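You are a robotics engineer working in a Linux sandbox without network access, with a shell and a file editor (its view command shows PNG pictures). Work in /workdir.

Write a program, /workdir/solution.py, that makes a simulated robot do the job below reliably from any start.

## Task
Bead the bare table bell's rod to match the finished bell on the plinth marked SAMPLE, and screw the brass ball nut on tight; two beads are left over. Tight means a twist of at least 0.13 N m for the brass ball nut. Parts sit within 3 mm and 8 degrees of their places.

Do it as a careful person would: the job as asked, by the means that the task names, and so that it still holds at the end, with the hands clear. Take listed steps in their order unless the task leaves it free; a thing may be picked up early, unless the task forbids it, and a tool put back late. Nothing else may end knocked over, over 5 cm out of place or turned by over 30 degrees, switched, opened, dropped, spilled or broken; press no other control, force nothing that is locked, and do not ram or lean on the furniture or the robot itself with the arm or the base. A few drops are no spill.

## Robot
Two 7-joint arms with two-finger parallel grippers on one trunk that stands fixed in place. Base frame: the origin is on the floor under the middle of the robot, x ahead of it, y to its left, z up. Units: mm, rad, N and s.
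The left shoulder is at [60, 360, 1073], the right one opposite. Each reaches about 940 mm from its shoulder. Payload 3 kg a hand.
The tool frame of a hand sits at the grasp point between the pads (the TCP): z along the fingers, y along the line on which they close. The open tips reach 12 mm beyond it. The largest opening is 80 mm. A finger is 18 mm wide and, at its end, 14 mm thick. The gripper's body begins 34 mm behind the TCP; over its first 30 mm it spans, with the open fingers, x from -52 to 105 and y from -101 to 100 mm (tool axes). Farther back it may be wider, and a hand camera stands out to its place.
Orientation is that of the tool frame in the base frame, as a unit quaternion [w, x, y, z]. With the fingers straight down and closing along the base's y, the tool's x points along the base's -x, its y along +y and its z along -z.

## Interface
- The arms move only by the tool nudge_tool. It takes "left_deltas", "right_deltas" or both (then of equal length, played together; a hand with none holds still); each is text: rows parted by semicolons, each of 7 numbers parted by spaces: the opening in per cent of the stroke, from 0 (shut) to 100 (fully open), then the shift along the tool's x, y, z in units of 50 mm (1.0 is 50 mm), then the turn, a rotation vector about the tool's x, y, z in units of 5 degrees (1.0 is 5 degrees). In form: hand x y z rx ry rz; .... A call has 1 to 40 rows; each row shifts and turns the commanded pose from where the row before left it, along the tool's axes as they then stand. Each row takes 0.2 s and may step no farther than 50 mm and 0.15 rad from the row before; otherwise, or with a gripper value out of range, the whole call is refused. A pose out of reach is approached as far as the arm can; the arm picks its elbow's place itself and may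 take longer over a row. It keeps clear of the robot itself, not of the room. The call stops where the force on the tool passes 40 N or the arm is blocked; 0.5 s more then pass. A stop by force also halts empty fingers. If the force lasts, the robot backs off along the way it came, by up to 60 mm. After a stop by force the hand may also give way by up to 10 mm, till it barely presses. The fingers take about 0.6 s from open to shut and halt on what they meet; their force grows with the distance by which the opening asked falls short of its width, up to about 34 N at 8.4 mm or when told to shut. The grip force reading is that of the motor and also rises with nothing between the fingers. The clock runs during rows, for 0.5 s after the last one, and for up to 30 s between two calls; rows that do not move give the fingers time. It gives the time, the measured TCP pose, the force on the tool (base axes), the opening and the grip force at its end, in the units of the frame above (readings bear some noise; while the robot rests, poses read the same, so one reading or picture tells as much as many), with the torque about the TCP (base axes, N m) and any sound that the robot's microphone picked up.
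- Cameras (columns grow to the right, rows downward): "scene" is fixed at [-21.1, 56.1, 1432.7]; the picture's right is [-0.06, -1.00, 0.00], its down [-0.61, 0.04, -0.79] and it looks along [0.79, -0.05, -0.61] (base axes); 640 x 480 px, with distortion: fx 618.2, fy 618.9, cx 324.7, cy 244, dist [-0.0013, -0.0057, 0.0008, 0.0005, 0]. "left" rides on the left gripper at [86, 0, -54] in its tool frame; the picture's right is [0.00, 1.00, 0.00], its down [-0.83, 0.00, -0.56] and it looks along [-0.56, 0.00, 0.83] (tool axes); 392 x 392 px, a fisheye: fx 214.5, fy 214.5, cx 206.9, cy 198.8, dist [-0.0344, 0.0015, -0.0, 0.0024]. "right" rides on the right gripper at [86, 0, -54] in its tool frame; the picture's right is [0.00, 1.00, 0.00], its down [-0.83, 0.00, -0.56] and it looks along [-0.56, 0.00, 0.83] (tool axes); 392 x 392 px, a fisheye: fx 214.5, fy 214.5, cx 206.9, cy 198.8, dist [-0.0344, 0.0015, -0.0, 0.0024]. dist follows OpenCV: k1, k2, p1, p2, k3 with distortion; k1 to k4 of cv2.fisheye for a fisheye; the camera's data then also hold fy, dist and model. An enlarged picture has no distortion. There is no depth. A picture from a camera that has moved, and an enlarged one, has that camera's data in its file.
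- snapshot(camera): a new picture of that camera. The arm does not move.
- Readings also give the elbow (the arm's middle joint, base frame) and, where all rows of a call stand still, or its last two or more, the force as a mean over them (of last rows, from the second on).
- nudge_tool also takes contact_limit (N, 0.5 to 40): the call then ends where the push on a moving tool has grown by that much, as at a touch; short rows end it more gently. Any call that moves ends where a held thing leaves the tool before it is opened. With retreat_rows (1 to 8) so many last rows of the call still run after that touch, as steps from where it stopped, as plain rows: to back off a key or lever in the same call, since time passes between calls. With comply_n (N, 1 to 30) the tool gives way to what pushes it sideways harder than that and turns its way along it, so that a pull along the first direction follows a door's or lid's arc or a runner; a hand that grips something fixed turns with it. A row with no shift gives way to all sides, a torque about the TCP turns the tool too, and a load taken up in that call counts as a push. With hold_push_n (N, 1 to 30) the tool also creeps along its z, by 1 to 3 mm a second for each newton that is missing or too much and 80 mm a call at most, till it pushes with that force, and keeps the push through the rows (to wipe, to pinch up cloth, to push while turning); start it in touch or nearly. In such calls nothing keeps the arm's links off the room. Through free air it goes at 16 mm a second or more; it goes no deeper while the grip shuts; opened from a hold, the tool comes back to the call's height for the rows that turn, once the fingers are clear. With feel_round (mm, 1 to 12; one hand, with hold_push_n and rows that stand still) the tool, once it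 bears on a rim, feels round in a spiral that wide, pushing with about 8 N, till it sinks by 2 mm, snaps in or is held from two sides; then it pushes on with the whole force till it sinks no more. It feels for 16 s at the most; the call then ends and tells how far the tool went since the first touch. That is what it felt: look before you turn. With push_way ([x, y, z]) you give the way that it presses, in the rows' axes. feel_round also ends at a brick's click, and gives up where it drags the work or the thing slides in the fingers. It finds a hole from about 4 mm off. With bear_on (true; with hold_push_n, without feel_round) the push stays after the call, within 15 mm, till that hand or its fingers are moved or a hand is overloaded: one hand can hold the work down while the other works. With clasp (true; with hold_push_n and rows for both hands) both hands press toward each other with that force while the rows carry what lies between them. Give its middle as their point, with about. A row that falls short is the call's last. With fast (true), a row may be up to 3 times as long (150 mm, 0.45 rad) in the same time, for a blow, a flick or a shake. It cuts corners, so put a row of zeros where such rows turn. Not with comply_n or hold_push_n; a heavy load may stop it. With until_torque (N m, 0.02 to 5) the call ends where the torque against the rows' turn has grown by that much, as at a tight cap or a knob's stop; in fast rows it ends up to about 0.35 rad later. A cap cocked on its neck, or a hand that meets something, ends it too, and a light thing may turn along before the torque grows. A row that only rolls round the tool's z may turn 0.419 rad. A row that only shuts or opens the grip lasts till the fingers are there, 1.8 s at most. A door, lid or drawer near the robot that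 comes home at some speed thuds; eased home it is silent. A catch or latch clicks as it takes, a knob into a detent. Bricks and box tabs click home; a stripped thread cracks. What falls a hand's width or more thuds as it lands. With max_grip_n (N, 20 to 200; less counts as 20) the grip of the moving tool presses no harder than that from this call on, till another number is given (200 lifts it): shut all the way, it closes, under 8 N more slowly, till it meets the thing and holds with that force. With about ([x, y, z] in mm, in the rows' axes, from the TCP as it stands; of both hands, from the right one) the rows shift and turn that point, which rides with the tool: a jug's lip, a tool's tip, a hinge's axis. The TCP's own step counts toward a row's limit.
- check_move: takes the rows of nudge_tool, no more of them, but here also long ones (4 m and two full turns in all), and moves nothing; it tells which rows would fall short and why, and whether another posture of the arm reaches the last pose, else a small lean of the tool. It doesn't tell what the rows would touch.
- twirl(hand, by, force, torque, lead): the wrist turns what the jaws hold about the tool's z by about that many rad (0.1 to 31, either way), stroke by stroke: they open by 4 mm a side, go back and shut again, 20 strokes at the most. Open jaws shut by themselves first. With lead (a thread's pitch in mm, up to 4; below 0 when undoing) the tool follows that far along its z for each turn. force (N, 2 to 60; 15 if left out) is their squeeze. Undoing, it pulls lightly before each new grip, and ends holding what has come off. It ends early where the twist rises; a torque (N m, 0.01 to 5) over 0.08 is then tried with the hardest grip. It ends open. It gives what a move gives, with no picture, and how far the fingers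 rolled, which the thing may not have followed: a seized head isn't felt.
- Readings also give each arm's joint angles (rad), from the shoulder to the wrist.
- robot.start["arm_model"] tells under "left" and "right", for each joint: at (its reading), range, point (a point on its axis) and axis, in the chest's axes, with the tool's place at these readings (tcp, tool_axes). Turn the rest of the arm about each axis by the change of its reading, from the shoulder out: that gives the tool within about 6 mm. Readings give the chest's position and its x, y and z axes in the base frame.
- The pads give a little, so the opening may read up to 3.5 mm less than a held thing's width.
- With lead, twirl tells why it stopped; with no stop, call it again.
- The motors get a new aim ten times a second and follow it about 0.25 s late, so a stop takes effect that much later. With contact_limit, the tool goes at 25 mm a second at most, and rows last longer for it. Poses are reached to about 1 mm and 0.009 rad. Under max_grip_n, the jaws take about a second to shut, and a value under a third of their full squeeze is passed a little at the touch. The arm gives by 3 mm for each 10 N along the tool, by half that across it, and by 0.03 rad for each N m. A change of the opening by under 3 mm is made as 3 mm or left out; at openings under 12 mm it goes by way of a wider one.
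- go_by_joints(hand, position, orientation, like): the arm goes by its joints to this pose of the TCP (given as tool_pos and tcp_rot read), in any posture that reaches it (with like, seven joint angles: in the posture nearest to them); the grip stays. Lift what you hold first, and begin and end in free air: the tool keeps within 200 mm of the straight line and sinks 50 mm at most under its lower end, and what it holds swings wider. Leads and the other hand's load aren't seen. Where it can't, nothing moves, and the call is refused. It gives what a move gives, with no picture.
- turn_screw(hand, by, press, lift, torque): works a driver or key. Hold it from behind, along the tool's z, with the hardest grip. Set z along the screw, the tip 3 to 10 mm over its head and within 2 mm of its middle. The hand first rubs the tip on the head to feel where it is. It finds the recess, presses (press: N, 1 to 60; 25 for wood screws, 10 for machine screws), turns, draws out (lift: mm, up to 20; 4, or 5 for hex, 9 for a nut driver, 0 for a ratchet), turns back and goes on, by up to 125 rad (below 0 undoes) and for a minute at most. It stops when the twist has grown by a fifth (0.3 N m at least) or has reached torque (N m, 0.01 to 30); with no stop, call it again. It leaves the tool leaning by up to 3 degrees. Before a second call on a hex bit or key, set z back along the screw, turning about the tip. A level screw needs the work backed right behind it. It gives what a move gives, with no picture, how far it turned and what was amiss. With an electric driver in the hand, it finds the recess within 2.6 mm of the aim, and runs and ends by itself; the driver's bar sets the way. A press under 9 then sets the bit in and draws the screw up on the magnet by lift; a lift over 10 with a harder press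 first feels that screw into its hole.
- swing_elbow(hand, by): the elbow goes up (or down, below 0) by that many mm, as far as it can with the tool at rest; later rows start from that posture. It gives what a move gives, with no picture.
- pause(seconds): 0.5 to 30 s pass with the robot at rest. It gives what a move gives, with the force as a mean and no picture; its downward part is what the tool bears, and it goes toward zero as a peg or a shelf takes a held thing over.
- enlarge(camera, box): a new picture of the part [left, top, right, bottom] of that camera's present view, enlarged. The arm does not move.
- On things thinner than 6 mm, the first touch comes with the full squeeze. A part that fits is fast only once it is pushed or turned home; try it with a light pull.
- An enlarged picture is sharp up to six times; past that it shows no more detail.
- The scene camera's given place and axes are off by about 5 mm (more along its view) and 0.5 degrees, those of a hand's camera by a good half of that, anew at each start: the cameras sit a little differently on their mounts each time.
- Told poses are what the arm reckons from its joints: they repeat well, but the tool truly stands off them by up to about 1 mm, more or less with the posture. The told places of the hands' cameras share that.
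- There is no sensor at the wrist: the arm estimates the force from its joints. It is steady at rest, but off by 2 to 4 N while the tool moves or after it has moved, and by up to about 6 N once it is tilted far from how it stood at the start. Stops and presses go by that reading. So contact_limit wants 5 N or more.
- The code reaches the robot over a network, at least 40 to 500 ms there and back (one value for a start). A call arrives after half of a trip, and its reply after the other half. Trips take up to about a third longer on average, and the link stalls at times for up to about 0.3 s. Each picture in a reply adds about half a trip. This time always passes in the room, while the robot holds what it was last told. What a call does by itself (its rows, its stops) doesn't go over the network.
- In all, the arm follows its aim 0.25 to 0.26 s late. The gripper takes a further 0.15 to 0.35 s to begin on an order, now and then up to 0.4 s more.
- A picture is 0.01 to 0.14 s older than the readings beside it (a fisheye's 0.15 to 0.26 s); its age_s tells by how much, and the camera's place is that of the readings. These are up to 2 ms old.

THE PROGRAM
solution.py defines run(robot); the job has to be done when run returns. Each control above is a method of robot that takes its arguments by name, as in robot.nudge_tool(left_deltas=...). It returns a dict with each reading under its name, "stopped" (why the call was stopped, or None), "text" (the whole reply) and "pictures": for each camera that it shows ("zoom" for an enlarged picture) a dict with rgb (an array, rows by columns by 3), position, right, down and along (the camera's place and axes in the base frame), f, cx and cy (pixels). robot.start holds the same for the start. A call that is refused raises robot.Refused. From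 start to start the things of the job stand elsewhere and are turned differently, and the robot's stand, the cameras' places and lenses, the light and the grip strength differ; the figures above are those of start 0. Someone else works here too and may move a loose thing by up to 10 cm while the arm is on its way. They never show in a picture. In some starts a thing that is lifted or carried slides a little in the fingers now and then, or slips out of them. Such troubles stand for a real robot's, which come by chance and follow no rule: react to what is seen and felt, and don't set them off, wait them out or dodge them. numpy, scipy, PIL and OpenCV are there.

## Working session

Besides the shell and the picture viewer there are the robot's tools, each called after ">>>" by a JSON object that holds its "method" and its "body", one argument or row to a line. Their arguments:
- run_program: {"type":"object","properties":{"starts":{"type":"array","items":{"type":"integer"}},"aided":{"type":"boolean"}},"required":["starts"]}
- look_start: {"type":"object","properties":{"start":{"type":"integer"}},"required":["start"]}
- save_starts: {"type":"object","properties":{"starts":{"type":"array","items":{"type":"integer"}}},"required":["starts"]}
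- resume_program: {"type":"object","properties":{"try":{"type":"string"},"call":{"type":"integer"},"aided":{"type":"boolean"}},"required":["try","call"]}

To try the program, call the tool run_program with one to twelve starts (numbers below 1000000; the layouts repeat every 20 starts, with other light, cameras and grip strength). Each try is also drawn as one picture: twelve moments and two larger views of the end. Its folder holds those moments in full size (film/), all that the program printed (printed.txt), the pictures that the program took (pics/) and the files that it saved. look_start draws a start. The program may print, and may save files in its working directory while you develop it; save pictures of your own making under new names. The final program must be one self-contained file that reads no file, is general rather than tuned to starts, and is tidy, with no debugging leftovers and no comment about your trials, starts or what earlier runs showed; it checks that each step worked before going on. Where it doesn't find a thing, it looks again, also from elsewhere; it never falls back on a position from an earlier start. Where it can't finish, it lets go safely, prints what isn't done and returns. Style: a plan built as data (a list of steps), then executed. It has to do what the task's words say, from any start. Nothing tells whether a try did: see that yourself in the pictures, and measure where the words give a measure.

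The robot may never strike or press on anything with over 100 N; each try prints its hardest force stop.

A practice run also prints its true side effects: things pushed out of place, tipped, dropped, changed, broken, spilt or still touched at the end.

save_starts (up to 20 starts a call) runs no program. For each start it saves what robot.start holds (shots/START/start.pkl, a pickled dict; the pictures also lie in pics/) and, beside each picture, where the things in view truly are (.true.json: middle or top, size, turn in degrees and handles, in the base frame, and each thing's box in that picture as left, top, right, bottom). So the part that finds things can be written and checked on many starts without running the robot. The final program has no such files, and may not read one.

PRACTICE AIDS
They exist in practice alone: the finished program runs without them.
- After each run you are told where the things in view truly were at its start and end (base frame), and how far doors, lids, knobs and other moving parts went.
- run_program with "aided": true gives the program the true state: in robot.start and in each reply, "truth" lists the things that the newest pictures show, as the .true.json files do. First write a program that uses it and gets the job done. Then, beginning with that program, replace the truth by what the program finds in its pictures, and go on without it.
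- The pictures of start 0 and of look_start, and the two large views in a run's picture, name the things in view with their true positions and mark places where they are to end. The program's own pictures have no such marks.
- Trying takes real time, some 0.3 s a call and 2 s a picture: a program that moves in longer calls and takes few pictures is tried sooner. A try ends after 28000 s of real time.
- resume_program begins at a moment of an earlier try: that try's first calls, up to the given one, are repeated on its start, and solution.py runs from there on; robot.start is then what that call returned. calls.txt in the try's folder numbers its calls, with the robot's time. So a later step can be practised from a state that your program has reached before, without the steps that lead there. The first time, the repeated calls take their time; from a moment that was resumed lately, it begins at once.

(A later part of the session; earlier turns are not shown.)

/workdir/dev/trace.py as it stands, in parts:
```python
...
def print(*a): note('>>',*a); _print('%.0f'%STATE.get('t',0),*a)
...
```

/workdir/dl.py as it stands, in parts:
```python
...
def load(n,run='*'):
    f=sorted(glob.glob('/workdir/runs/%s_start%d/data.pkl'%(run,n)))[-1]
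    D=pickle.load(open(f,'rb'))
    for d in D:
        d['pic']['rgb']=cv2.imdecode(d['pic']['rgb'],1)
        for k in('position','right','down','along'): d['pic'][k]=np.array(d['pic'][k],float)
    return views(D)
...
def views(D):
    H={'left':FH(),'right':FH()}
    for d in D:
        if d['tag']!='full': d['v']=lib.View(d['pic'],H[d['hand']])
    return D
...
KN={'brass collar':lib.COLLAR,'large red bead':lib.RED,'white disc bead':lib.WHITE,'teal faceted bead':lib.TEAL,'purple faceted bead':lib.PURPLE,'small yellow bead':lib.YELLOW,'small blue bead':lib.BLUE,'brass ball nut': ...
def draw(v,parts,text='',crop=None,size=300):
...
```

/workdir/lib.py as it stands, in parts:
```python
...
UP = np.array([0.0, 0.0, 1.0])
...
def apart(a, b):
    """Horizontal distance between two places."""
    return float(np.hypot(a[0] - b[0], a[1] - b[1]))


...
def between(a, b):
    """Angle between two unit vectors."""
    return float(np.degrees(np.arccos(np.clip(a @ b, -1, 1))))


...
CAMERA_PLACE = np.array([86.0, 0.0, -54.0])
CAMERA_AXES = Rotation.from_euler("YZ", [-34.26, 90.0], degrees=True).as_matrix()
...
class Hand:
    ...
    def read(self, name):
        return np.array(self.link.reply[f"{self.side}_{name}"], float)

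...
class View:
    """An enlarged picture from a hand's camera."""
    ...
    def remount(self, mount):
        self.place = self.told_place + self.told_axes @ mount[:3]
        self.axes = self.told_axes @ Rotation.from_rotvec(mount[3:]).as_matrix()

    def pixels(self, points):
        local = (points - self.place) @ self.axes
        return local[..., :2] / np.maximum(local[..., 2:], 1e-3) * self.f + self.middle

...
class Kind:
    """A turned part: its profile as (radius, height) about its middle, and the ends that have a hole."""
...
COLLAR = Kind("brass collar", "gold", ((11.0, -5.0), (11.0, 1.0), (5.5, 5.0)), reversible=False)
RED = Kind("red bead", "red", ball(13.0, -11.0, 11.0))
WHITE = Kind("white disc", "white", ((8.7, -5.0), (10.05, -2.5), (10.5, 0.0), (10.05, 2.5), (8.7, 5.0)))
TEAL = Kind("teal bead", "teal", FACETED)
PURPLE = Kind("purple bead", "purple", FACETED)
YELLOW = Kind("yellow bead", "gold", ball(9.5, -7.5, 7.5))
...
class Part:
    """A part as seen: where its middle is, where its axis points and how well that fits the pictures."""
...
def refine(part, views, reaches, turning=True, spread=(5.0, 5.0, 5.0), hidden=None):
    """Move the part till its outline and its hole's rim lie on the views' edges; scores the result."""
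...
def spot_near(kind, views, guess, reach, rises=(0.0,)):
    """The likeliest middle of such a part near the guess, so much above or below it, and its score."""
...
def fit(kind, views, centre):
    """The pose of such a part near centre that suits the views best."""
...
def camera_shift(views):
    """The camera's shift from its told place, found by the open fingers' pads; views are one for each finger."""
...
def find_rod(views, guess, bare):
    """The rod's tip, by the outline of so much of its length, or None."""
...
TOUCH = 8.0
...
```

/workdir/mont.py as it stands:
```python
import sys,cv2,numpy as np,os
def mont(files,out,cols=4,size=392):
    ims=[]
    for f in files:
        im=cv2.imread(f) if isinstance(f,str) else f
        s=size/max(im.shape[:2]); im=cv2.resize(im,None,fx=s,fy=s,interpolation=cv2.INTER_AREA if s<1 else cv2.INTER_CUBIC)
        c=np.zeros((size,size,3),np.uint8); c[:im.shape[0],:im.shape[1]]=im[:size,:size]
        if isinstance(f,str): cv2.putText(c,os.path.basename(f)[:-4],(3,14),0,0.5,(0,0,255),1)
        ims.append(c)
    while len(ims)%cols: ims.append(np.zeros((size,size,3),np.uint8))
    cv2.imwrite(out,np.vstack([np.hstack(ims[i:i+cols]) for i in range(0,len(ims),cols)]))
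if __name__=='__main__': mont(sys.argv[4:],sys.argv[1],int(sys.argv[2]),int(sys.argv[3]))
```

```bash
cd /workdir; cut -c1-260 runs/023_start6/log.txt | sed 's/the force on the tool changed by as much as was asked; the commanded pose now lies on the row.s line, as far along as the tool got/TOUCH/' | head -75
```

```text
   0.0 #0 == place the left camera
   0.0 #2 camera_shift <place_camera [-0.93  2.05 -3.16] 
   3.7 #2 == place the right camera
   3.7 #4 camera_shift <place_camera [-1.83 -3.58 -0.01] 
   6.5 #4 == look over the table
  25.3 #12 find_bells <read_overview [[ 509. -168.  760.], [ 557. -297.  786.]] 
  25.3 #12 sight_parts <read_overview [purple[578.  50. 776.]0.86, blue[522. -60. 771.]0.83, red[635. 150. 771.]0.83, gold[475. -15. 766.]0.78, white[492. 112. 766.]0.75, gold[ 655. -178.  766.]0.72, white[ 562. -100.  766.]0.68, teal[688.  10. 771.]0.67, gold
  49.8 #16 camera_mount <aim_camera [-1.48 -3.16 -0.2   0.27 -0.29 -0.15] 
  49.8 #16 find_bells <read_overview [[ 508. -171.  760.], [ 556. -299.  786.]] 
  49.8 #16 sight_parts <read_overview [purple[575.  48. 776.]0.89, red[632. 148. 771.]0.85, blue[520. -60. 776.]0.84, gold[472. -15. 766.]0.79, gold[ 652. -180.  766.]0.73, white[492. 110. 766.]0.73, white[ 562. -102.  766.]0.69, gold[472. -98. 766.]0.67, teal
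  49.8 #16 == read the sample
  69.8 #18 read_beads <read_sample [[yellow bead, red bead, white disc, teal bead, white disc, brass collar], 0.58] 
  69.8 #18 >> The sample has, from the bottom: yellow bead, red bead, white disc, teal bead, white disc, brass collar
  69.8 #18 == thread bead 1
  88.3 #24 bell_peaks <watch_bell [[[ 510.67 -172.    760.  ], 0.99]] 
  88.3 #24 fit <look_at brass collar c[476.75 -17.22 768.34] a[ 0.56 -0.34 -0.75] lean41 e0.24 h0.27 
  88.3 #24 fit <look_at yellow bead c[474.43 -16.29 764.1 ] a[0.   0.02 1.  ] lean1 e0.74 h0.28 
  88.3 #24 fit <look_at ball nut c[474.24 -16.3  771.46] a[-0.11 -0.98  0.19] lean79 e0.25 h0.00 
  88.3 #24 first_in_reach <pick [-9.00, P([474.43 -16.29 768.6 ] y190 t0), 29.00] 
 101.2 #25 refine <pick yellow bead c[474.43 -16.29 766.8 ] a[0.   0.02 1.  ] lean1 e0.84 h0.28 
 104.4 #25 STOP nudge_tool stopped in row 10 (right hand): TOUCH [473.6, -15.0, 772.4] [380.5, 519.1, 1078.8] [1.1, -0.7, 1.8] [0.8, 0.
 104.4 #25 >> thread bead 1: something is in the way to the yellow bead
 120.8 #31 bell_peaks <watch_bell [[[ 510.5 -173.   760. ], 0.98]] 
 120.8 #31 fit <look_at yellow bead c[474.57 -16.38 763.71] a[ 0.   -0.01  1.  ] lean1 e0.71 h0.28 
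 120.8 #31 first_in_reach <pick [-10.60, P([474.57 -16.38 772.21] y-13 t0), 29.00] 
 132.4 #32 refine <pick yellow bead c[474.57 -16.37 766.74] a[ 0.   -0.01  1.  ] lean1 e0.80 h0.28 
 132.4 #32 >> thread bead 1: the yellow bead is no longer where it was
 150.0 #38 bell_peaks <watch_bell [[[ 517.5 -173.   760. ], 0.76], [[ 551. -305.  760.], 0.82]] 
 150.0 #38 fit <look_at brass collar c[ 656.43 -179.94  768.28] a[ 0.32 -0.    0.95] lean19 e0.67 h-0.07 
 150.0 #38 fit <look_at yellow bead c[ 655.37 -180.01  771.04] a[-0.95  0.29  0.11] lean84 e0.30 h-0.02 
 150.0 #38 fit <look_at ball nut c[ 655.73 -179.9   766.38] a[-0.05  0.09  0.99] lean6 e0.89 h0.00 
 166.7 #44 bell_peaks <watch_bell [[[ 513.5 -176.5  760. ], 0.93]] 
 166.7 #44 fit <look_at brass collar c[474.77 -98.56 762.66] a[-0.02 -0.    1.  ] lean1 e0.77 h0.20 
 166.7 #44 fit <look_at yellow bead c[ 476.15 -100.17  765.83] a[ 0.84 -0.37  0.4 ] lean67 e0.34 h-0.05 
 166.7 #44 fit <look_at ball nut c[474.85 -98.54 762.92] a[-0.79 -0.43  0.44] lean64 e0.67 h0.00 
 183.1 #50 bell_peaks <watch_bell [[[ 516.79 -175.5   760.  ], 0.91], [[ 550.5 -308.5  760. ], 0.76]] 
 183.1 #50 fit <look_at brass collar c[ 655.41 -180.59  768.08] a[-0.17 -0.28  0.94] lean19 e0.66 h0.02 
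 183.1 #50 fit <look_at yellow bead c[ 655.15 -179.76  770.21] a[ 0.21 -0.09  0.97] lean13 e0.31 h-0.01 
 183.1 #50 fit <look_at ball nut c[ 655.83 -180.    766.  ] a[0.01 0.02 1.  ] lean1 e0.91 h0.00 
 199.6 #56 bell_peaks <watch_bell [[[ 513.  -175.5  760. ], 0.93]] 
 199.6 #56 fit <look_at brass collar c[475.03 -98.74 758.38] a[ 0.04 -0.02 -1.  ] lean2 e0.73 h0.28 
 199.6 #56 fit <look_at yellow bead c[474.81 -97.88 766.66] a[0.18 0.98 0.05] lean87 e0.29 h0.00 
 199.6 #56 fit <look_at ball nut c[474.88 -98.67 762.41] a[ 0.33 -0.05 -0.94] lean19 e0.64 h0.08 
 222.1 #64 find_bells <read_overview [[ 514.8 -176.6  760. ], [ 562.67 -302.67  786.  ]] 
 222.1 #64 sight_parts <read_overview [purple[578.  48. 776.]0.86, gold[475. -18. 766.]0.81, gold[ 655. -180.  766.]0.81, red[635. 148. 771.]0.80, blue[520. -60. 771.]0.78, teal[688.   8. 771.]0.70, white[ 568. -102.  766.]0.64, white[495. 110. 766.]0.64, gold
 245.1 #70 bell_peaks <watch_bell [[[ 510.3 -173.1  760. ], 0.99]] 
 245.1 #70 fit <look_at brass collar c[472.57 -16.49 768.93] a[-0.53 -0.17 -0.83] lean34 e0.29 h0.27 
 245.1 #70 fit <look_at yellow bead c[474.56 -16.3  763.83] a[-0.01  0.03  1.  ] lean2 e0.73 h0.28 
 245.1 #70 fit <look_at ball nut c[474.52 -16.32 771.42] a[ 0.03 -1.    0.05] lean87 e0.26 h0.00 
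 245.1 #70 first_in_reach <pick [-10.01, P([474.56 -16.3  769.83] y-28 t0), 29.00] 
 257.4 #71 refine <pick yellow bead c[474.56 -16.3  766.53] a[-0.01  0.03  1.  ] lean2 e0.84 h0.28 
 259.8 #71 STOP nudge_tool stopped in row 8 (right hand): TOUCH [474.3, -15.3, 780.7] [380.5, 519.1, 1078.8] [1.3, -0.5, 1.1] [0.8, 1.5
 259.8 #71 >> thread bead 1: something is in the way to the yellow bead
 276.1 #77 bell_peaks <watch_bell [[[ 510.97 -172.77  760.  ], 0.98]] 
 276.1 #77 fit <look_at yellow bead c[474.52 -16.37 764.06] a[-0.03  0.01  1.  ] lean2 e0.75 h0.28 
 276.1 #77 first_in_reach <pick [-10.23, P([474.52 -16.37 768.56] y227 t0), 25.00] 
 288.3 #78 refine <pick yellow bead c[474.51 -16.36 766.66] a[-0.03  0.01  1.  ] lean2 e0.67 h0.28 
 290.5 #78 STOP nudge_tool stopped in row 7 (right hand): TOUCH [473.8, -16.0, 780.3] [380.5, 519.1, 1078.8] [0.7, -0.9, 0.0] [0.4, -0.
 290.5 #78 >> thread bead 1: something is in the way to the yellow bead
 307.4 #84 bell_peaks <watch_bell [[[ 510.3 -172.6  760. ], 0.99]] 
 307.4 #84 fit <look_at yellow bead c[474.31 -16.23 763.8 ] a[-0.09 -0.05  0.99] lean6 e0.71 h0.28 
 307.4 #84 first_in_reach <pick [-11.34, P([474.31 -16.23 772.3 ] y-65 t0), 29.00] 
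 319.6 #85 refine <pick yellow bead c[474.31 -16.23 766.85] a[-0.09 -0.05  0.99] lean6 e0.89 h0.28 
 319.6 #85 >> thread bead 1: the yellow bead is no longer where it was
 337.4 #91 bell_peaks <watch_bell [[[ 552.3 -306.1  760. ], 0.86], [[ 518.3 -172.1  760. ], 0.68]] 
 337.4 #91 fit <look_at brass collar c[ 655.29 -180.65  767.92] a[-0.2  -0.3   0.94] lean21 e0.67 h0.01 
 337.4 #91 fit <look_at yellow bead c[ 655.35 -180.01  770.68] a[-0.95  0.28  0.15] lean81 e0.34 h-0.04 
 337.4 #91 fit <look_at ball nut c[ 655.71 -180.    765.91] a[0.59 0.53 0.61] lean53 e0.92 h0.00 
 354.0 #97 bell_peaks <watch_bell [[[ 513.3 -175.6  760. ], 0.92]] 
 354.0 #97 fit <look_at brass collar c[475.17 -99.22 760.66] a[ 0.2  -0.26 -0.94] lean19 e0.65 h0.27 
 354.0 #97 fit <look_at yellow bead c[475.09 -98.22 766.32] a[0.14 0.99 0.01] lean90 e0.29 h-0.01 
 354.0 #97 fit <look_at ball nut c[474.88 -98.67 762.37] a[-0.78 -0.43  0.47] lean62 e0.68 h0.00 
 369.9 #103 bell_peaks <watch_bell [[[ 512.97 -175.93  760.  ], 0.93]] 
 369.9 #103 fit <look_at brass collar c[474.73 -98.26 762.2 ] a[-0.01  0.    1.  ] lean1 e0.78 h0.22 
 369.9 #103 fit <look_at yellow bead c[475.9  -99.83 765.74] a[ 0.28 -0.86  0.42] lean65 e0.35 h-0.04 
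```

```bash
cd /workdir && python3 - <<'E'
p='dl.py'; s=open(p).read()
s=s.replace("        if d['tag']!='full': d['v']=lib.View(d['pic'],H[d['hand']])","        if 'mount' in d: H[d['hand']].mount=d['mount']\n        if d['tag']!='full': d['v']=lib.View(d['pic'],H[d['hand']])")
open(p,'w').write(s)
E
cat > t_c2.py <<'E'
from dl import *
from lib import *
from mont import mont
import sys
np.set_printoptions(precision=2,suppress=True,linewidth=160)
ims=[]
q=CAMERA_AXES.T@(np.array([2,0,-3.])-CAMERA_PLACE)
for n,kind in ((6,PURPLE),(7,None)):
    D=load(n,'023'); C=[d for d in D if d['tag']=='aim_camera'][:4]; shift=C[0]['mount'][:3]
    t=min([t for t in C[0]['truth'] if t['name'] in KN],key=lambda t:apart(t['centre'],C[0]['v'].tool_pos)); kind=KN[t['name']]; g=np.array(t['centre'],float)
    print(n,t['name'],g,shift)
    for mode in('fit','upright'):
        P=[]
        for d in C:
            v=d['v']; v.remount(np.r_[shift,0,0,0]); c=spot_near(kind,[v],g,18)[0]
            p=fit(kind,[v],c) if mode=='fit' else refine(Part(kind,c),[v],(2,1.2,.8,.8),turning=False)
            P.append(v.pixels(p.centre)); 
            if mode=='fit': ims.append(draw(v,[p],'%.2f %.2f lean %.0f'%(p.edge,p.hole,between(p.axis,UP)),crop=16,size=300))
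        for zfix in(0,1):
          def res(x):
            for d in C: d['v'].remount(np.r_[shift-np.cross(x[:3],q),x[:3]])
            return np.r_[np.concatenate([(d['v'].pixels(x[3:])-u)*np.linalg.norm(x[3:]-d['v'].place)/d['v'].f for d,u in zip(C,P)]),20*x[:3],zfix*10*(x[5]-g[2])]
          r=least_squares(res,np.r_[0,0,0,g]); print('  ',mode,zfix,np.degrees(r.x[:3]),r.x[3:]-g,r.fun[:8])
mont(ims,'v/a.png',4,300)
E
python3 t_c2.py
```

```text
6 purple faceted bead [575.  49. 778.] [-1.83 -3.58 -0.01]
   fit 0 [ 0.26 -0.29 -0.15] [ 0.74 -1.47 -3.59] [ 0.07 -0.27 -0.3   0.09  0.21  0.17  0.   -0.01]
   fit 1 [-0.03 -0.28 -0.16] [ 0.51 -1.51 -0.  ] [-0.15 -0.21 -0.08  0.26  0.19  0.69  0.03 -0.59]
   upright 0 [ 0.19 -0.32 -0.12] [ 0.74 -1.46 -2.89] [ 0.06 -0.28 -0.31  0.11  0.22  0.17  0.01 -0.01]
   upright 1 [-0.04 -0.3  -0.12] [ 0.56 -1.49 -0.  ] [-0.12 -0.23 -0.13  0.24  0.21  0.59  0.03 -0.48]
7 purple faceted bead [525.  99. 778.] [-0.11  0.63  0.4 ]
   fit 0 [ 0.21 -0.25  0.03] [ 0.92  0.03 -1.32] [-0.08 -0.41 -0.33  0.33  0.39  0.08  0.01 -0.01]
   fit 1 [ 0.11 -0.25  0.03] [ 0.84 -0.   -0.  ] [-0.16 -0.38 -0.25  0.39  0.39  0.28  0.01 -0.23]
   upright 0 [ 0.12 -0.25  0.04] [ 0.89  0.03 -0.45] [-0.05 -0.39 -0.33  0.3   0.37  0.1   0.01 -0.01]
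   upright 1 [ 0.08 -0.25  0.04] [ 0.87  0.02 -0.  ] [-0.08 -0.38 -0.3   0.32  0.37  0.16  0.01 -0.08]
```

View /workdir/v/a.png

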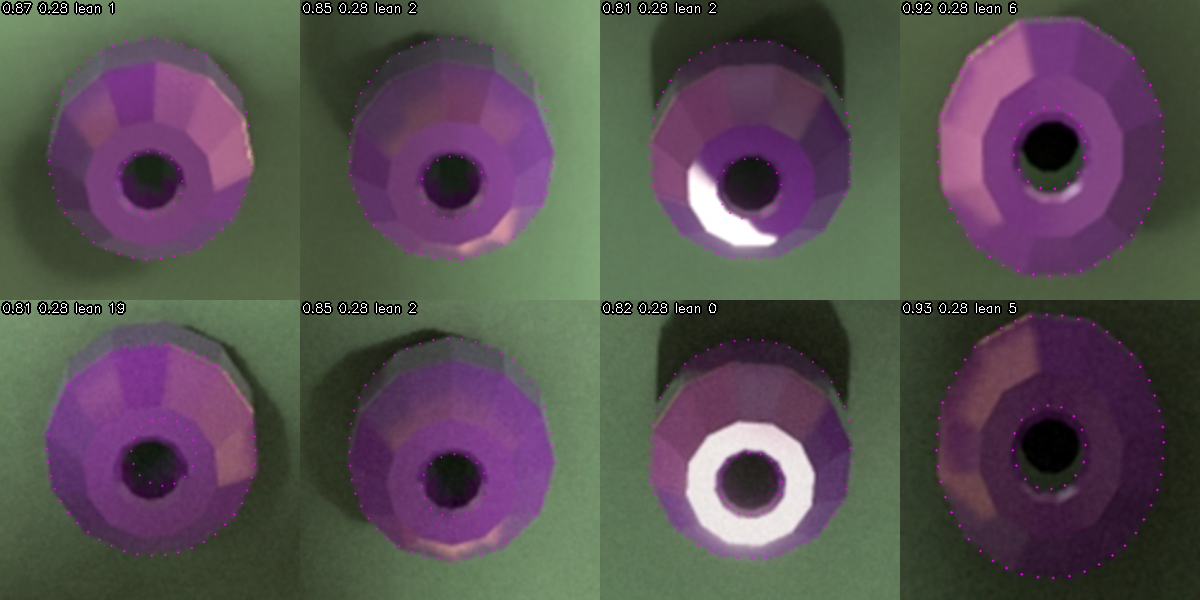

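```bash
cd /workdir && cat > lg.sh <<'E'
#!/bin/bash
# lg.sh run start [grep pattern]
f=$(ls -d /workdir/runs/$1*_start$2 | tail -1)
sed 's/the force on the tool changed by as much as was asked; the commanded pose now lies on the row.s line, as far along as the tool got/TOUCH/; s/  */ /g' $f/log.txt | grep -E "${3:-.}" | cut -c1-${W:-170}
E
chmod +x lg.sh; ./lg.sh 023 7 'shut|in_fingers|rod|offer|>>|==|STOP|bell_scores|<pick|arc' | grep -v "find_rod <" | head -120
```

```text
 0.0 #0 == place the left camera
 4.9 #2 == place the right camera
 9.9 #4 == look over the table
 66.9 #16 == read the sample
 91.6 #18 >> The sample has, from the bottom: brass collar, red bead, white disc, teal bead, white disc, yellow bead
 91.6 #18 == thread bead 1
 203.9 #40 first_in_reach <pick [8.95, P([505.09 222.66 773.5 ] y210 t0), 32.00] 
 219.7 #41 refine <pick brass collar c[505.09 222.67 764.18] a[0. 0. 1.] lean0 e0.69 h0.28 
 228.8 #42 refine <pick brass collar c[505.1 222.66 764.23] a[0. 0. 1.] lean0 e0.54 h0.25 
 231.1 #42 shut right 20.5 37.2 [506.3 221.65 773.43]
 232.9 #43 in_fingers <pick brass collar c[-0.63 -0.05 8.91] a[ 0.09 0.01 -1. ] lean5 e-1.00 h-1.00 
 253.8 #46 refine <find_rod rod c[546.88 -99.32 909.53] a[0. 0. 1.] lean0 e0.83 h0.00 
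 253.8 #46 in_fingers <offer brass collar c[-0.63 -0.05 8.94] a[ 0.08 0. -1. ] lean5 e-1.00 h-1.00 
 265.0 #46 offer <thread 5.83 (25.2s)
 269.9 #47 bell_scores <thread [0.91] 
 277.7 #48 refine <shows_on_rod brass collar c[ 546.9 -100.56 820.96] a[-0. -0. 1.] lean0 e0.63 h0.28 
 277.7 #48 == thread bead 2
 300.5 #54 first_in_reach <pick [9.70, P([561.78 211.11 773.85] y206 t0), 36.00] 
 315.1 #55 refine <pick red bead c[561.78 211.1 769.42] a[-0.01 -0.04 1. ] lean2 e0.47 h0.28 
 326.7 #56 refine <pick red bead c[561.78 211.1 769.44] a[-0.01 -0.04 1. ] lean2 e0.51 h0.20 
 328.8 #56 shut right 24.0 37.0 [562.03 211.28 773.97]
 330.7 #57 in_fingers <pick red bead c[-0.81 -0.11 4.72] a[ 0.07 -0.01 -1. ] lean4 e-1.00 h-1.00 
 351.2 #60 refine <find_rod rod c[547.04 -99.72 909.81] a[0. 0. 1.] lean0 e0.87 h0.00 
 351.2 #60 in_fingers <offer red bead c[-0.81 -0.11 4.88] a[ 0. -0.03 -1. ] lean1 e-1.00 h-1.00 
 362.4 #60 offer <thread 6.30 (22.5s)
 367.6 #61 bell_scores <thread [0.97] 
 375.4 #62 refine <shows_on_rod red bead c[547.32 -98.39 833.27] a[ 0. -0. 1.] lean0 e0.68 h0.14 
 375.4 #62 >> thread bead 2: the red bead does not show on the rod
 379.6 #63 refine <shows_on_rod red bead c[547.35 -98.58 833.22] a[ 0. -0. 1.] lean0 e0.70 h0.13 
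 442.1 #79 >> thread bead 2: no red bead is in sight
 457.3 #80 refine <shows_on_rod red bead c[545.67 -99.02 835.43] a[ 0. -0. 1.] lean0 e0.37 h0.09 
 457.3 #80 == thread bead 3
 481.3 #86 first_in_reach <pick [8.92, P([593.7 -24.31 781.5 ] y205 t0), 31.00] 
 495.6 #87 refine <pick white disc c[593.7 -24.32 771.92] a[-0. 0. 1.] lean0 e0.92 h0.28 
 500.9 #88 refine <pick white disc c[593.7 -24.31 771.6 ] a[-0. -0. 1.] lean0 e0.90 h0.25 
 503.3 #88 shut right 19.6 37.7 [593.95 -24.48 781.21]
 505.1 #89 in_fingers <pick white disc c[-0.3 -0.03 9.61] a[-0.02 0.01 -1. ] lean2 e-1.00 h-1.00 
 524.3 #92 refine <find_rod rod c[547.1 -99.83 910.01] a[-0. 0. 1.] lean0 e0.92 h0.00 
 524.3 #92 in_fingers <offer white disc c[-0.3 -0.03 9.66] a[-0.01 -0.01 -1. ] lean1 e-1.00 h-1.00 
 533.1 #92 offer <thread 5.13 (17.5s)
 538.3 #93 bell_scores <thread [0.89] 
 546.1 #94 refine <shows_on_rod white disc c[ 546.48 -100.16 851.95] a[-0. -0. 1.] lean0 e0.87 h0.08 
 546.1 #94 == thread bead 4
 569.5 #100 first_in_reach <pick [10.60, P([643.84 62.65 773. ] y193 t0), 30.60] 
 583.6 #101 refine <pick teal bead c[643.84 62.65 769.27] a[ 0. -0. 1.] lean0 e0.66 h0.28 
 589.0 #102 refine <pick teal bead c[643.84 62.65 768.94] a[-0. -0. 1.] lean0 e0.59 h0.22 
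 591.3 #102 shut right 20.0 37.4 [644.23 63.12 773.27]
 593.1 #103 in_fingers <pick teal bead c[-0.29 -0.01 4.23] a[-0.14 0.02 -0.99] lean8 e-1.00 h-1.00 
 613.0 #106 refine <find_rod rod c[547.15 -99.77 909.87] a[0. 0. 1.] lean0 e0.94 h0.00 
 613.0 #106 in_fingers <offer teal bead c[-0.29 -0.01 4.24] a[-0.13 0. -0.99] lean7 e-1.00 h-1.00 
 618.2 #106 offer <thread 6.20 (18.2s)
 623.2 #107 bell_scores <thread [0.89] 
 630.9 #108 refine <shows_on_rod teal bead c[ 546.94 -100.69 868.74] a[-0. 0. 1.] lean0 e0.64 h0.13 
 630.9 #108 == thread bead 5
 653.4 #114 first_in_reach <pick [8.92, P([508.26 161.55 773.5 ] y222 t0), 31.00] 
 667.8 #115 refine <pick white disc c[508.27 161.53 764. ] a[-0. -0. 1.] lean0 e0.69 h0.28 
 673.1 #116 refine <pick white disc c[508.26 161.54 763.58] a[-0. -0. 1.] lean0 e0.88 h0.25 
 675.4 #116 shut right 19.4 36.8 [507.91 161.97 773.25]
 677.2 #117 in_fingers <pick white disc c[-0.02 -0.05 9.68] a[-0.03 -0.01 -1. ] lean2 e-1.00 h-1.00 
 697.6 #120 refine <find_rod rod c[548.17 -98.81 909.93] a[-0. 0. 1.] lean0 e0.93 h0.00 
 697.6 #120 in_fingers <offer white disc c[-0.02 -0.05 9.76] a[-0.02 -0.01 -1. ] lean1 e-1.00 h-1.00 
 709.0 #120 offer <thread 6.04 (21.1s)
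 713.5 #121 bell_scores <thread [0.85] 
 721.2 #122 refine <shows_on_rod white disc c[548.33 -99.14 882.56] a[-0. -0. 1.] lean0 e0.88 h-0.01 
 721.2 #122 == thread bead 6
 743.9 #128 first_in_reach <pick [9.66, P([421.32 62.72 773.5 ] y184 t0), 29.00] 
 759.5 #129 refine <pick yellow bead c[421.32 62.71 766.2 ] a[0. 0. 1.] lean0 e0.74 h0.28 
 770.9 #130 refine <pick yellow bead c[421.32 62.71 766.58] a[ 0. -0. 1.] lean0 e0.80 h0.24 
 773.1 #130 shut right 16.9 37.2 [421.88 62.91 773.96]
 774.9 #131 in_fingers <pick yellow bead c[-0.64 -0.04 7.37] a[ 0.04 0.05 -1. ] lean4 e-1.00 h-1.00 
 794.8 #134 refine <find_rod rod c[548.06 -98.71 909.7 ] a[-0. 0. 1.] lean0 e0.79 h0.00 
 794.8 #134 in_fingers <offer yellow bead c[-0.64 -0.05 7.43] a[ 0.21 0.05 -0.98] lean13 e-1.00 h-1.00 
 794.8 #134 >> thread bead 6: the yellow bead has turned in the fingers
 837.5 #140 first_in_reach <pick [9.67, P([421.82 63.5 773.5 ] y-3 t0), 29.00] 
 852.0 #141 refine <pick yellow bead c[421.82 63.49 766.42] a[-0. 0. 1.] lean0 e0.74 h0.28 
 863.5 #142 refine <pick yellow bead c[421.82 63.49 766.57] a[-0. 0. 1.] lean0 e0.67 h0.24 
 865.8 #142 shut right 16.5 37.1 [421.6 64.24 773.77]
 867.7 #143 in_fingers <pick yellow bead c[-0.43 -0.03 7.11] a[ 0.05 -0.01 -1. ] lean3 e-1.00 h-1.00 
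 892.5 #146 refine <find_rod rod c[548.14 -98.59 909.61] a[-0. 0. 1.] lean0 e0.83 h0.00 
 892.5 #146 in_fingers <offer yellow bead c[-0.45 -0.02 7.14] a[ 0.24 0.03 -0.97] lean14 e-1.00 h-1.00 
 892.5 #146 >> thread bead 6: the yellow bead has turned in the fingers
 934.0 #152 first_in_reach <pick [9.66, P([422.01 64.74 773.5 ] y185 t0), 29.00] 
 948.5 #153 refine <pick yellow bead c[422.02 64.73 766.59] a[ 0. -0. 1.] lean0 e0.59 h0.28 
 959.9 #154 refine <pick yellow bead c[422.02 64.73 766.53] a[ 0. -0. 1.] lean0 e0.76 h0.24 
 962.3 #154 shut right 16.9 36.4 [421.72 65.43 773.86]
 964.1 #155 in_fingers <pick yellow bead c[ 0.1 -0.04 7.33] a[ 0.04 0.06 -1. ] lean4 e-1.00 h-1.00 
 984.0 #158 refine <find_rod rod c[547.93 -98.85 909.78] a[0. 0. 1.] lean0 e0.83 h0.00 
 984.0 #158 in_fingers <offer yellow bead c[ 0.1 -0.04 7.35] a[ 0.03 0.04 -1. ] lean3 e-1.00 h-1.00 
 994.0 #158 offer <thread 6.08 (23.5s)
 997.8 #159 bell_scores <thread [0.87] 
1005.7 #160 refine <shows_on_rod yellow bead c[547.93 -99.74 895.1 ] a[ 0. -0. 1.] lean0 e0.84 h-0.01 
1005.7 #160 == compare the beads with the sample
1018.0 #162 >> (Kind(name='brass collar', colour='gold', profile=((11.0, -5.0), (11.0, 1.0), (5.5, 5.0)), ends=(-1, 1), reversible=False), Kind(name='red bead', colour='r
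1018.0 #162 == start the nut
1045.6 #168 first_in_reach <pick [7.47, P([615.33 180.08 775.95] y66 t-20), 31.90] 
1067.4 #169 refine <pick ball nut c[616.51 182.74 769.22] a[-0.36 -0.83 0.42] lean65 e0.82 h0.00 
1074.1 #170 refine <pick ball nut c[616.5 182.74 769.1 ] a[-0.36 -0.83 0.42] lean65 e0.84 h0.00 
1076.6 #170 shut left 20.7 37.1 [615.53 180.51 775.86]
1078.3 #171 in_fingers <pick ball nut c[-0.18 0.04 7.25] a[ 0.71 0. -0.7 ] lean45 e-1.00 h-1.00 
1152.4 #180 first_in_reach <pick [-5.89, P([471.62 66.45 784.21] y-23 t-20), 31.90] 
1172.2 #181 refine <pick ball nut c[473.98 65.45 778.21] a[-0.51 0.22 -0.83] lean34 e0.78 h0.00 
1182.5 #182 refine <pick ball nut c[473.98 65.44 778.06] a[-0.51 0.22 -0.83] lean34 e0.89 h0.00 
1184.8 #182 shut right 20.7 37.0 [471.5 66.53 784.33]
1186.6 #183 in_fingers <pick ball nut c[ 0.06 -0.25 6.44] a[ 0.8 -0. 0.59] lean53 e-1.00 h-1.00 
1248.7 #192 first_in_reach <pick [7.18, P([484.01 47.19 784.42] y163 t-20), 31.90] 
1267.7 #193 refine <pick ball nut c[481.57 47.96 777.94] a[ 0.89 -0.28 0.35] lean69 e0.80 h0.00 
1273.2 #194 refine <pick ball nut c[481.57 47.96 777.79] a[ 0.89 -0.28 0.35] lean69 e0.89 h0.00 
1275.4 #194 shut right 20.5 36.7 [484.32 47.51 783.73]
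1277.2 #195 in_fingers <pick ball nut c[ 0.6 -0.08 6.22] a[ 0.76 -0. -0.65] lean49 e-1.00 h-1.00 
1341.2 #204 first_in_reach <pick [8.44, P([552.8 7.41 783.48] y140 t20), 31.90] 
1356.3 #205 refine <pick ball nut c[555.01 5.53 775.88] a[-0.23 0.19 0.95] lean17 e0.83 h0.00 
1361.6 #206 refine <pick ball nut c[555.02 5.53 775.28] a[-0.23 0.19 0.95] lean17 e0.95 h0.00 
1363.9 #206 shut right 20.7 36.4 [553.11 6.93 783.09]
1365.7 #207 in_fingers <pick ball nut c[-0.4 -0.07 8.17] a[ 0.04 -0. -1. ] lean3 e-1.00 h-1.00 
1427.2 #216 first_in_reach <pick [7.94, P([487.3 42.23 783.33] y138 t-15), 31.90] 
1442.5 #217 refine <pick ball nut c[485.66 43.69 775.84] a[ 0.62 -0.56 0.55] lean57 e0.45 h0.00 
1454.0 #218 refine <pick ball nut c[485.66 43.7 775.8 ] a[ 0.62 -0.56 0.55] lean57 e0.83 h0.00 
1456.3 #218 shut right 20.9 37.2 [487.68 42.84 783.7 ]
1458.1 #219 in_fingers <pick ball nut c[ 0.1 -0.11 8.05] a[ 0.67 0. -0.74] lean42 e-1.00 h-1.00 
1602.1 #248 first_in_reach <pick [10.13, P([527.79 9.96 781.5 ] y-37 t0), 31.90] 
```

```bash
cd /workdir && W=200 ./lg.sh 023 7 'shut|in_fingers <offer|offer|>>|==|STOP|first_in|arc|fit <look_at ball' | awk '$1>1600' | head -60; W=230 ./lg.sh 023 7 'camera_|find_bells'| head -8
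```

```text
1602.1 #248 fit <look_at ball nut c[527.79 9.96 776.97] a[-0.01 0.05 1. ] lean3 e0.83 h0.00 
1602.1 #248 first_in_reach <pick [10.13, P([527.79 9.96 781.5 ] y-37 t0), 31.90] 
1624.8 #250 shut right 20.5 36.8 [527.75 9.92 781.75]
1629.9 #251 free_arc <nut_arc [-76.72, 223.28] 
1649.3 #254 in_fingers <offer ball nut c[ 0.24 -0.22 3.74] a[ 0. -0. -1.] lean0 e-1.00 h-1.00 
1653.9 #254 STOP nudge_tool stopped in row 5 (right hand): TOUCH [547.4, -99.1, 924.2] [380.3, 520.5, 1075.5] [-1.9, 0.5, -0.3] [1.4, 0.0, -1.5]
1658.3 #254 STOP nudge_tool stopped in row 5 (right hand): TOUCH [545.9, -100.5, 924.4] [380.3, 520.5, 1075.5] [-0.8, 0.1, -0.9] [0.1, 0.7, -1.3]
1662.7 #254 STOP nudge_tool stopped in row 4 (right hand): TOUCH [547.9, -98.0, 924.3] [380.3, 520.5, 1075.5] [-1.6, -0.5, -1.1] [0.4, 0.0, -1.4]
1668.1 #254 STOP nudge_tool stopped in row 4 (right hand): TOUCH [545.0, -101.6, 924.1] [380.3, 520.5, 1075.5] [-2.2, -0.5, -0.3] [0.5, 0.2, -1.7]
1678.5 #254 STOP nudge_tool stopped in row 5 (right hand): TOUCH [550.0, -97.4, 924.3] [380.3, 520.5, 1075.5] [-0.2, 0.1, -1.5] [0.5, 0.1, -1.6]
1679.7 #254 >> start the nut: the ball nut does not go on the rod
1725.7 #260 fit <look_at ball nut c[527.71 11.26 776.77] a[-0.81 -0.11 0.57] lean55 e0.85 h0.00 
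1725.7 #260 >> start the nut: the right hand has no way to take the ball nut
1785.0 #274 fit <look_at ball nut c[527.43 11.22 776.69] a[-0.46 -0.07 0.89] lean27 e0.86 h0.00 
1785.0 #274 >> start the nut: the right hand has no way to take the ball nut
1846.3 #288 fit <look_at ball nut c[527.55 11.36 777.07] a[0.16 0.8 0.57] lean55 e0.86 h0.00 
1846.3 #288 first_in_reach <pick [7.19, P([528.4 15.53 784.43] y78 t30), 31.90] 
1875.0 #290 shut right 20.7 37.7 [528.03 15.18 784.33]
1901.2 #294 first_in_reach <stand_up P([489.33 44.63 785.9 ] y208 t-20) 
1994.2 #314 fit <look_at ball nut c[506.71 16.88 777.26] a[-0.3 0.4 -0.87] lean30 e0.82 h0.28 
1994.2 #314 first_in_reach <pick [-7.55, P([505.17 18.93 784.31] y-53 t-20), 27.90] 
2029.5 #316 shut right 20.5 36.8 [505.31 18.81 784.37]
2053.5 #320 first_in_reach <stand_up P([479.2 55.29 784.35] y179 t45) 
2094.6 #326 fit <look_at ball nut c[483.45 57.08 777.85] a[0.98 0.04 0.17] lean80 e0.82 h0.00 
2094.6 #326 first_in_reach <pick [5.78, P([485.5 57.17 783.48] y182 t-20), 31.90] 
2128.0 #328 shut right 20.7 37.0 [485.54 56.24 783.37]
2151.9 #332 first_in_reach <stand_up P([558.05 7.01 784.35] y21 t45) 
2193.4 #338 fit <look_at ball nut c[558.03 6.41 774.97] a[-0.86 -0.02 0.5 ] lean60 e0.85 h0.00 
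2193.4 #338 first_in_reach <pick [-8.67, P([560.5 6.46 784.52] y1 t45), 31.90] 
2212.5 #339 >> start the nut: the ball nut is no longer where it was
2271.8 #353 fit <look_at ball nut c[558.06 6.44 775.26] a[-0.85 0.01 0.53] lean58 e0.82 h0.00 
2271.8 #353 >> start the nut: the right hand has no way to take the ball nut
2326.3 #367 fit <look_at ball nut c[557.97 6.32 775.62] a[-0.06 0.02 1. ] lean3 e0.84 h0.00 
2326.3 #367 first_in_reach <pick [10.09, P([557.97 6.32 781.5 ] y224 t0), 31.90] 
2353.0 #369 shut right 20.5 36.5 [558.23 6.6 781.31]
2358.2 #370 free_arc <nut_arc [-76.66, 223.34] 
2377.0 #373 in_fingers <offer ball nut c[-0.22 -0.01 5.89] a[-0. -0. -1.] lean1 e-1.00 h-1.00 
2388.4 #373 STOP nudge_tool stopped in row 9 (right hand): TOUCH [547.3, -99.1, 921.2] [380.3, 520.3, 1075.5] [-1.4, -0.4, -1.1] [-0.1, -0.6, -0.6]
2388.4 #373 offer <start_nut 3.16 (32.0s)
2388.4 #373 free_arc <nut_arc [-76.83, 223.17] 
2396.7 #373 == run the nut down
2396.7 #373 free_arc <nut_arc [-76.83, 223.17] 
2413.5 #373 shut right 20.5 37.3 [548.1 -98.5 919.92]
2439.9 #373 shut right 20.5 36.2 [548.1 -98.1 918.12]
2462.9 #373 shut right 20.5 36.9 [548.1 -98.7 918.62]
2487.2 #373 shut right 20.5 37.0 [548.2 -99.1 916.82]
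2493.1 #373 == tighten the nut
2537.7 #381 first_in_reach <hold_bell [P([ 542.43 -70.9 1015. ] y112 t78), P([542.43 -70.9 807.5 ] y112 t78), P([550.47 -90.3 807.5 ] y112 t78)] 
2554.1 #381 STOP nudge_tool stopped in row 2 (left hand): TOUCH [380.1, -520.2, 1080.6] [544.4, -68.6, 809.3] [-1.5, 0.2, -0.4] [-2.0, 0.2, -1.1]
2554.1 #381 >> tighten the nut: the left hand was stopped: stopped in row 2 (left hand): TOUCH
 def carry_out(job,step,errors): note('==',step.name); return _carry(job,step,errors)
 0.0 #2 camera_shift <place_camera [ 1.46 -1.32 -4.04] 
 4.9 #4 camera_shift <place_camera [-0.11 0.63 0.4 ] 
 33.7 #12 find_bells <read_overview [[544.5 -97.5 760. ], [ 554.75 -235. 786. ]] 
 66.9 #16 camera_mount <aim_camera [-0.31 0.75 0.35 0.08 -0.03 -0.36] 
 66.9 #16 find_bells <read_overview [[545. -98.5 760. ], [ 554.67 -235.67 786. ]] 
 150.9 #28 camera_mount <aim_camera [ 1.2 -1.02 -4.18 0.19 0.2 0.07] 
 405.4 #71 find_bells <read_overview [[548. -96. 760.], [ 560. -236.5 786. ]] 
 442.1 #79 find_bells <read_overview [[545.5 -99. 760. ], [ 555. -236.5 786. ]] 
```

```bash
cd /workdir && python3 - <<'E'
from dl import *
from lib import *
from mont import mont
D=load(7,'023')
idx=[42,45,46,47,56,59,61,88,93,102,107,121,130,133,145,159,250,253]
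ims=[]
for i in idx:
    im=D[i]['v'].rgb[...,::-1].copy(); cv2.putText(im,'%d %s'%(i,D[i]['tag']),(4,24),0,0.8,(0,0,255),2); ims.append(im)
mont(ims,'v/a.png',6,260)
E
```

```text
(no output)
```

View /workdir/v/a.png

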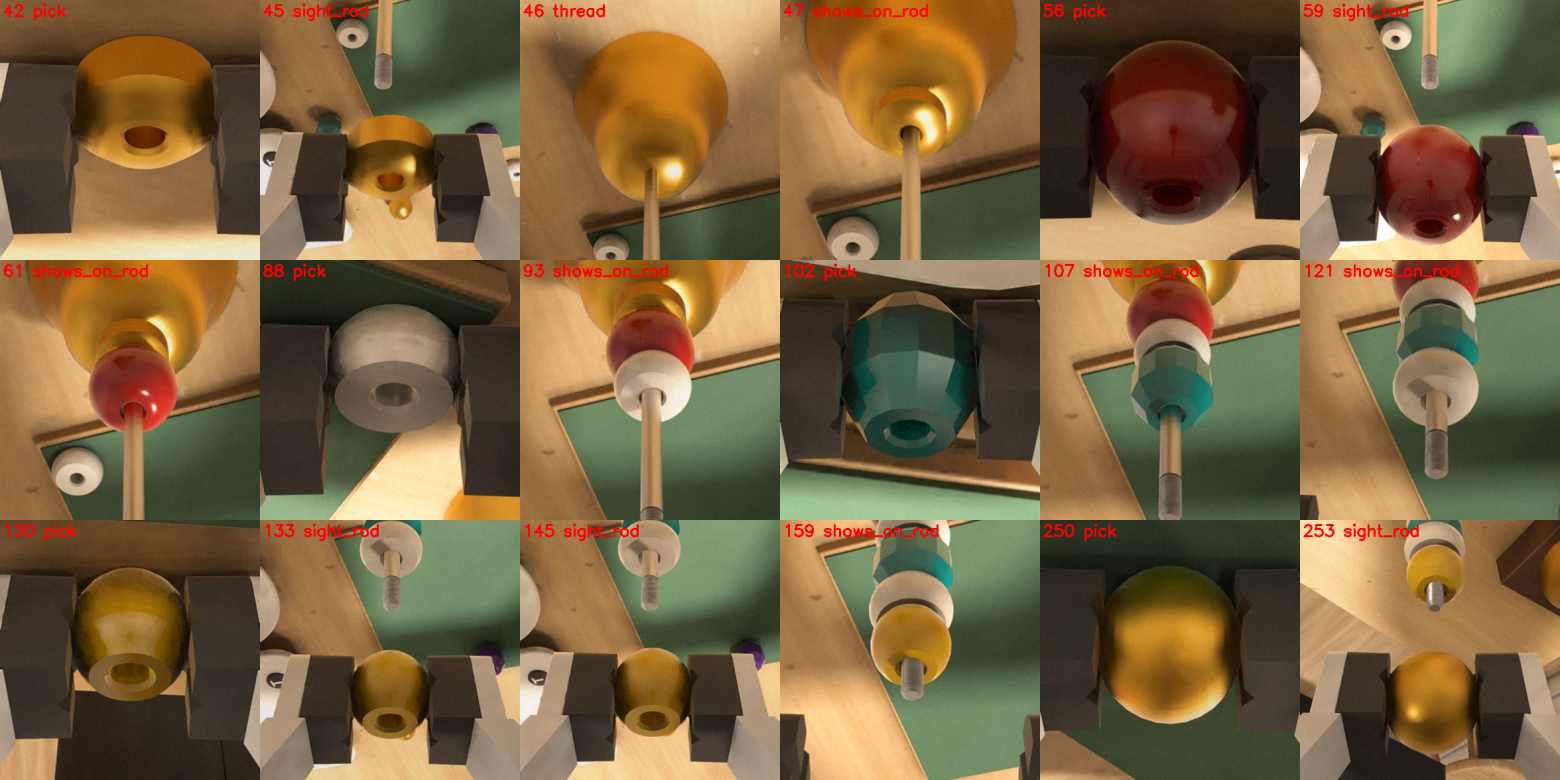

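```bash
cd /workdir
cat > t_p.py <<'E'
from dl import *
from lib import *
import lib
np.set_printoptions(precision=2,suppress=True,linewidth=160)
D=load(7,'023')
c=np.array([505.1,222.66,764.2])
V=[D[i]['v'] for i in (40,41)]+[d['v'] for d in D[34:40:2]]
for prof in (((11,-5),(11,1),(5.5,5)),((11,-5),(11,0),(10.2,2),(8,3.9),(4.5,5)),((11,-5),(11,-1),(10,1.5),(7.5,3.8),(4.5,5)),((11,-5),(11,0),(9.5,2.5),(7,4.3),(5,5)),((11,-5),(11,0),(8.5,3),(5,5)),((11,-5),(11,-1),(8.5,3),(5,5))):
    k=Kind('c','gold',prof,reversible=False)
    r=[refine(Part(k,c),[v],(2,1.2,.8,.8),turning=False,spread=(.02,.02,3)) for v in V[:2]]; p=refine(Part(k,c),V[2:],(2,1.2,.8,.8))
    print(prof,[(round(p.edge,2),round(p.centre[2],2)) for p in r],round(p.edge,2),p.centre,p.axis)
# hole radius
for H in (3.0,3.2,3.6,4.0,4.3):
    lib.HOLE=H; out=[]
    for i,k,cc in ((41,COLLAR,c),(55,RED,[561.78,211.1,769.4]),(87,WHITE,[593.7,-24.3,771.7]),(101,TEAL,[643.84,62.65,769]),(129,YELLOW,[421.32,62.7,766.5]),(141,YELLOW,[421.82,63.5,766.5])):
        p=refine(Part(k,np.array(cc)),[D[i]['v']],(2,1.2,.8,.6),spread=(.02,.02,3)); out.append('%.0f/%.2f'%(between(p.axis,UP),p.edge))
    print(H,out)
lib.HOLE=3.2
# pad edge
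for zz in (-6,-7):
  def pe(view, side,zz=zz):
    run = np.linspace(0.0, 1.0, 10)[:, None]
    lines = (([9.0, 49.0, -4.0], [0.0, 0.0, 11.0]), ([-7.0, 47.0, zz], [14.0, 0.0, 0.0]))
    return [(view.tool_pos + (np.multiply(first, [1, side, 1]) + run * way) @ view.tool_rot.T, view.tool_rot @ way) for first, way in lines]
  lib.pad_edges=pe
  for n,run in ((7,'023'),(6,'023'),(44,'018'),(47,'018'),(48,'018'),(49,'018'),(50,'018')):
    D=load(n,run); F=[d['v'] for d in D if d['tag'] in('place_camera','finger') and d['hand']=='right'][:2]
    for v in F: v.remount(np.zeros(6))
    t=camera_shift(F); T=[d for d in D if d['tag'] in('sight_rod','tip')][:3]
    if t is None: print(zz,n,None); continue
    for d in T: d['v'].remount(np.r_[t,0,0,0])
    print(zz,n,t,find_rod([d['v'] for d in T],T[0]['v'].tool_pos,20))
E
python3 t_p.py
```

```text
((11, -5), (11, 1), (5.5, 5)) [(0.69, np.float64(764.18)), (0.54, np.float64(764.25))] 0.84 [505.09 222.66 763.48] [-0.01 -0.01  1.  ]
((11, -5), (11, 0), (10.2, 2), (8, 3.9), (4.5, 5)) [(0.67, np.float64(764.15)), (0.69, np.float64(763.94))] 0.75 [505.14 222.69 764.2 ] [ 0. -0.  1.]
((11, -5), (11, -1), (10, 1.5), (7.5, 3.8), (4.5, 5)) [(0.44, np.float64(764.8)), (0.49, np.float64(764.17))] 0.63 [505.22 222.7  765.  ] [0.02 0.   1.  ]
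((11, -5), (11, 0), (9.5, 2.5), (7, 4.3), (5, 5)) [(0.59, np.float64(764.23)), (0.6, np.float64(764.07))] 0.75 [505.14 222.69 764.2 ] [ 0. -0.  1.]
((11, -5), (11, 0), (8.5, 3), (5, 5)) [(0.45, np.float64(764.76)), (0.45, np.float64(764.23))] 0.75 [505.14 222.69 764.2 ] [ 0. -0.  1.]
((11, -5), (11, -1), (8.5, 3), (5, 5)) [(0.4, np.float64(764.38)), (0.46, np.float64(764.13))] 0.63 [505.22 222.7  765.  ] [0.02 0.   1.  ]
3.0 ['5/0.84', '6/0.53', '1/0.95', '9/0.67', '4/0.79', '5/0.72']
3.2 ['5/0.84', '4/0.56', '1/0.94', '8/0.66', '3/0.78', '3/0.72']
3.6 ['5/0.84', '1/0.54', '2/0.95', '5/0.64', '0/0.80', '2/0.74']
4.0 ['5/0.84', '1/0.55', '2/0.94', '6/0.65', '1/0.79', '2/0.72']
4.3 ['5/0.85', '4/0.53', '2/0.94', '6/0.65', '2/0.79', '3/0.72']
-6 7 [-0.11  0.63  0.4 ] [546.72 -99.47 909.6 ]
-6 6 [-1.83 -3.58 -0.01] [ 513.63 -176.29  909.67]
-6 44 [3.01 1.9  1.25] [ 624.52 -191.6   910.2 ]
-6 47 [ 0.78 -0.97 -0.04] [544.89 -98.71 909.42]
-6 48 [0.44 1.23 2.83] [ 593.6  -218.44  909.39]
-6 49 [-0.31 -0.64  1.  ] [589.08 -61.3  909.58]
-6 50 [-1.91 -2.13  4.31] [ 586.9  -114.85  909.95]
-7 7 [-0.11  1.19 -0.43] [546.71 -99.48 910.6 ]
-7 6 [-1.82 -3.02 -0.83] [ 513.63 -176.29  910.66]
-7 44 [3.01 2.46 0.42] [ 624.52 -191.6   911.19]
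-7 47 [ 0.78 -0.41 -0.87] [544.89 -98.7  910.41]
-7 48 [0.44 1.8  2.  ] [ 593.6  -218.44  910.39]
-7 49 [-0.3  -0.08  0.17] [589.08 -61.29 910.58]
-7 50 [-1.9  -1.56  3.49] [ 586.9  -114.85  910.95]
```

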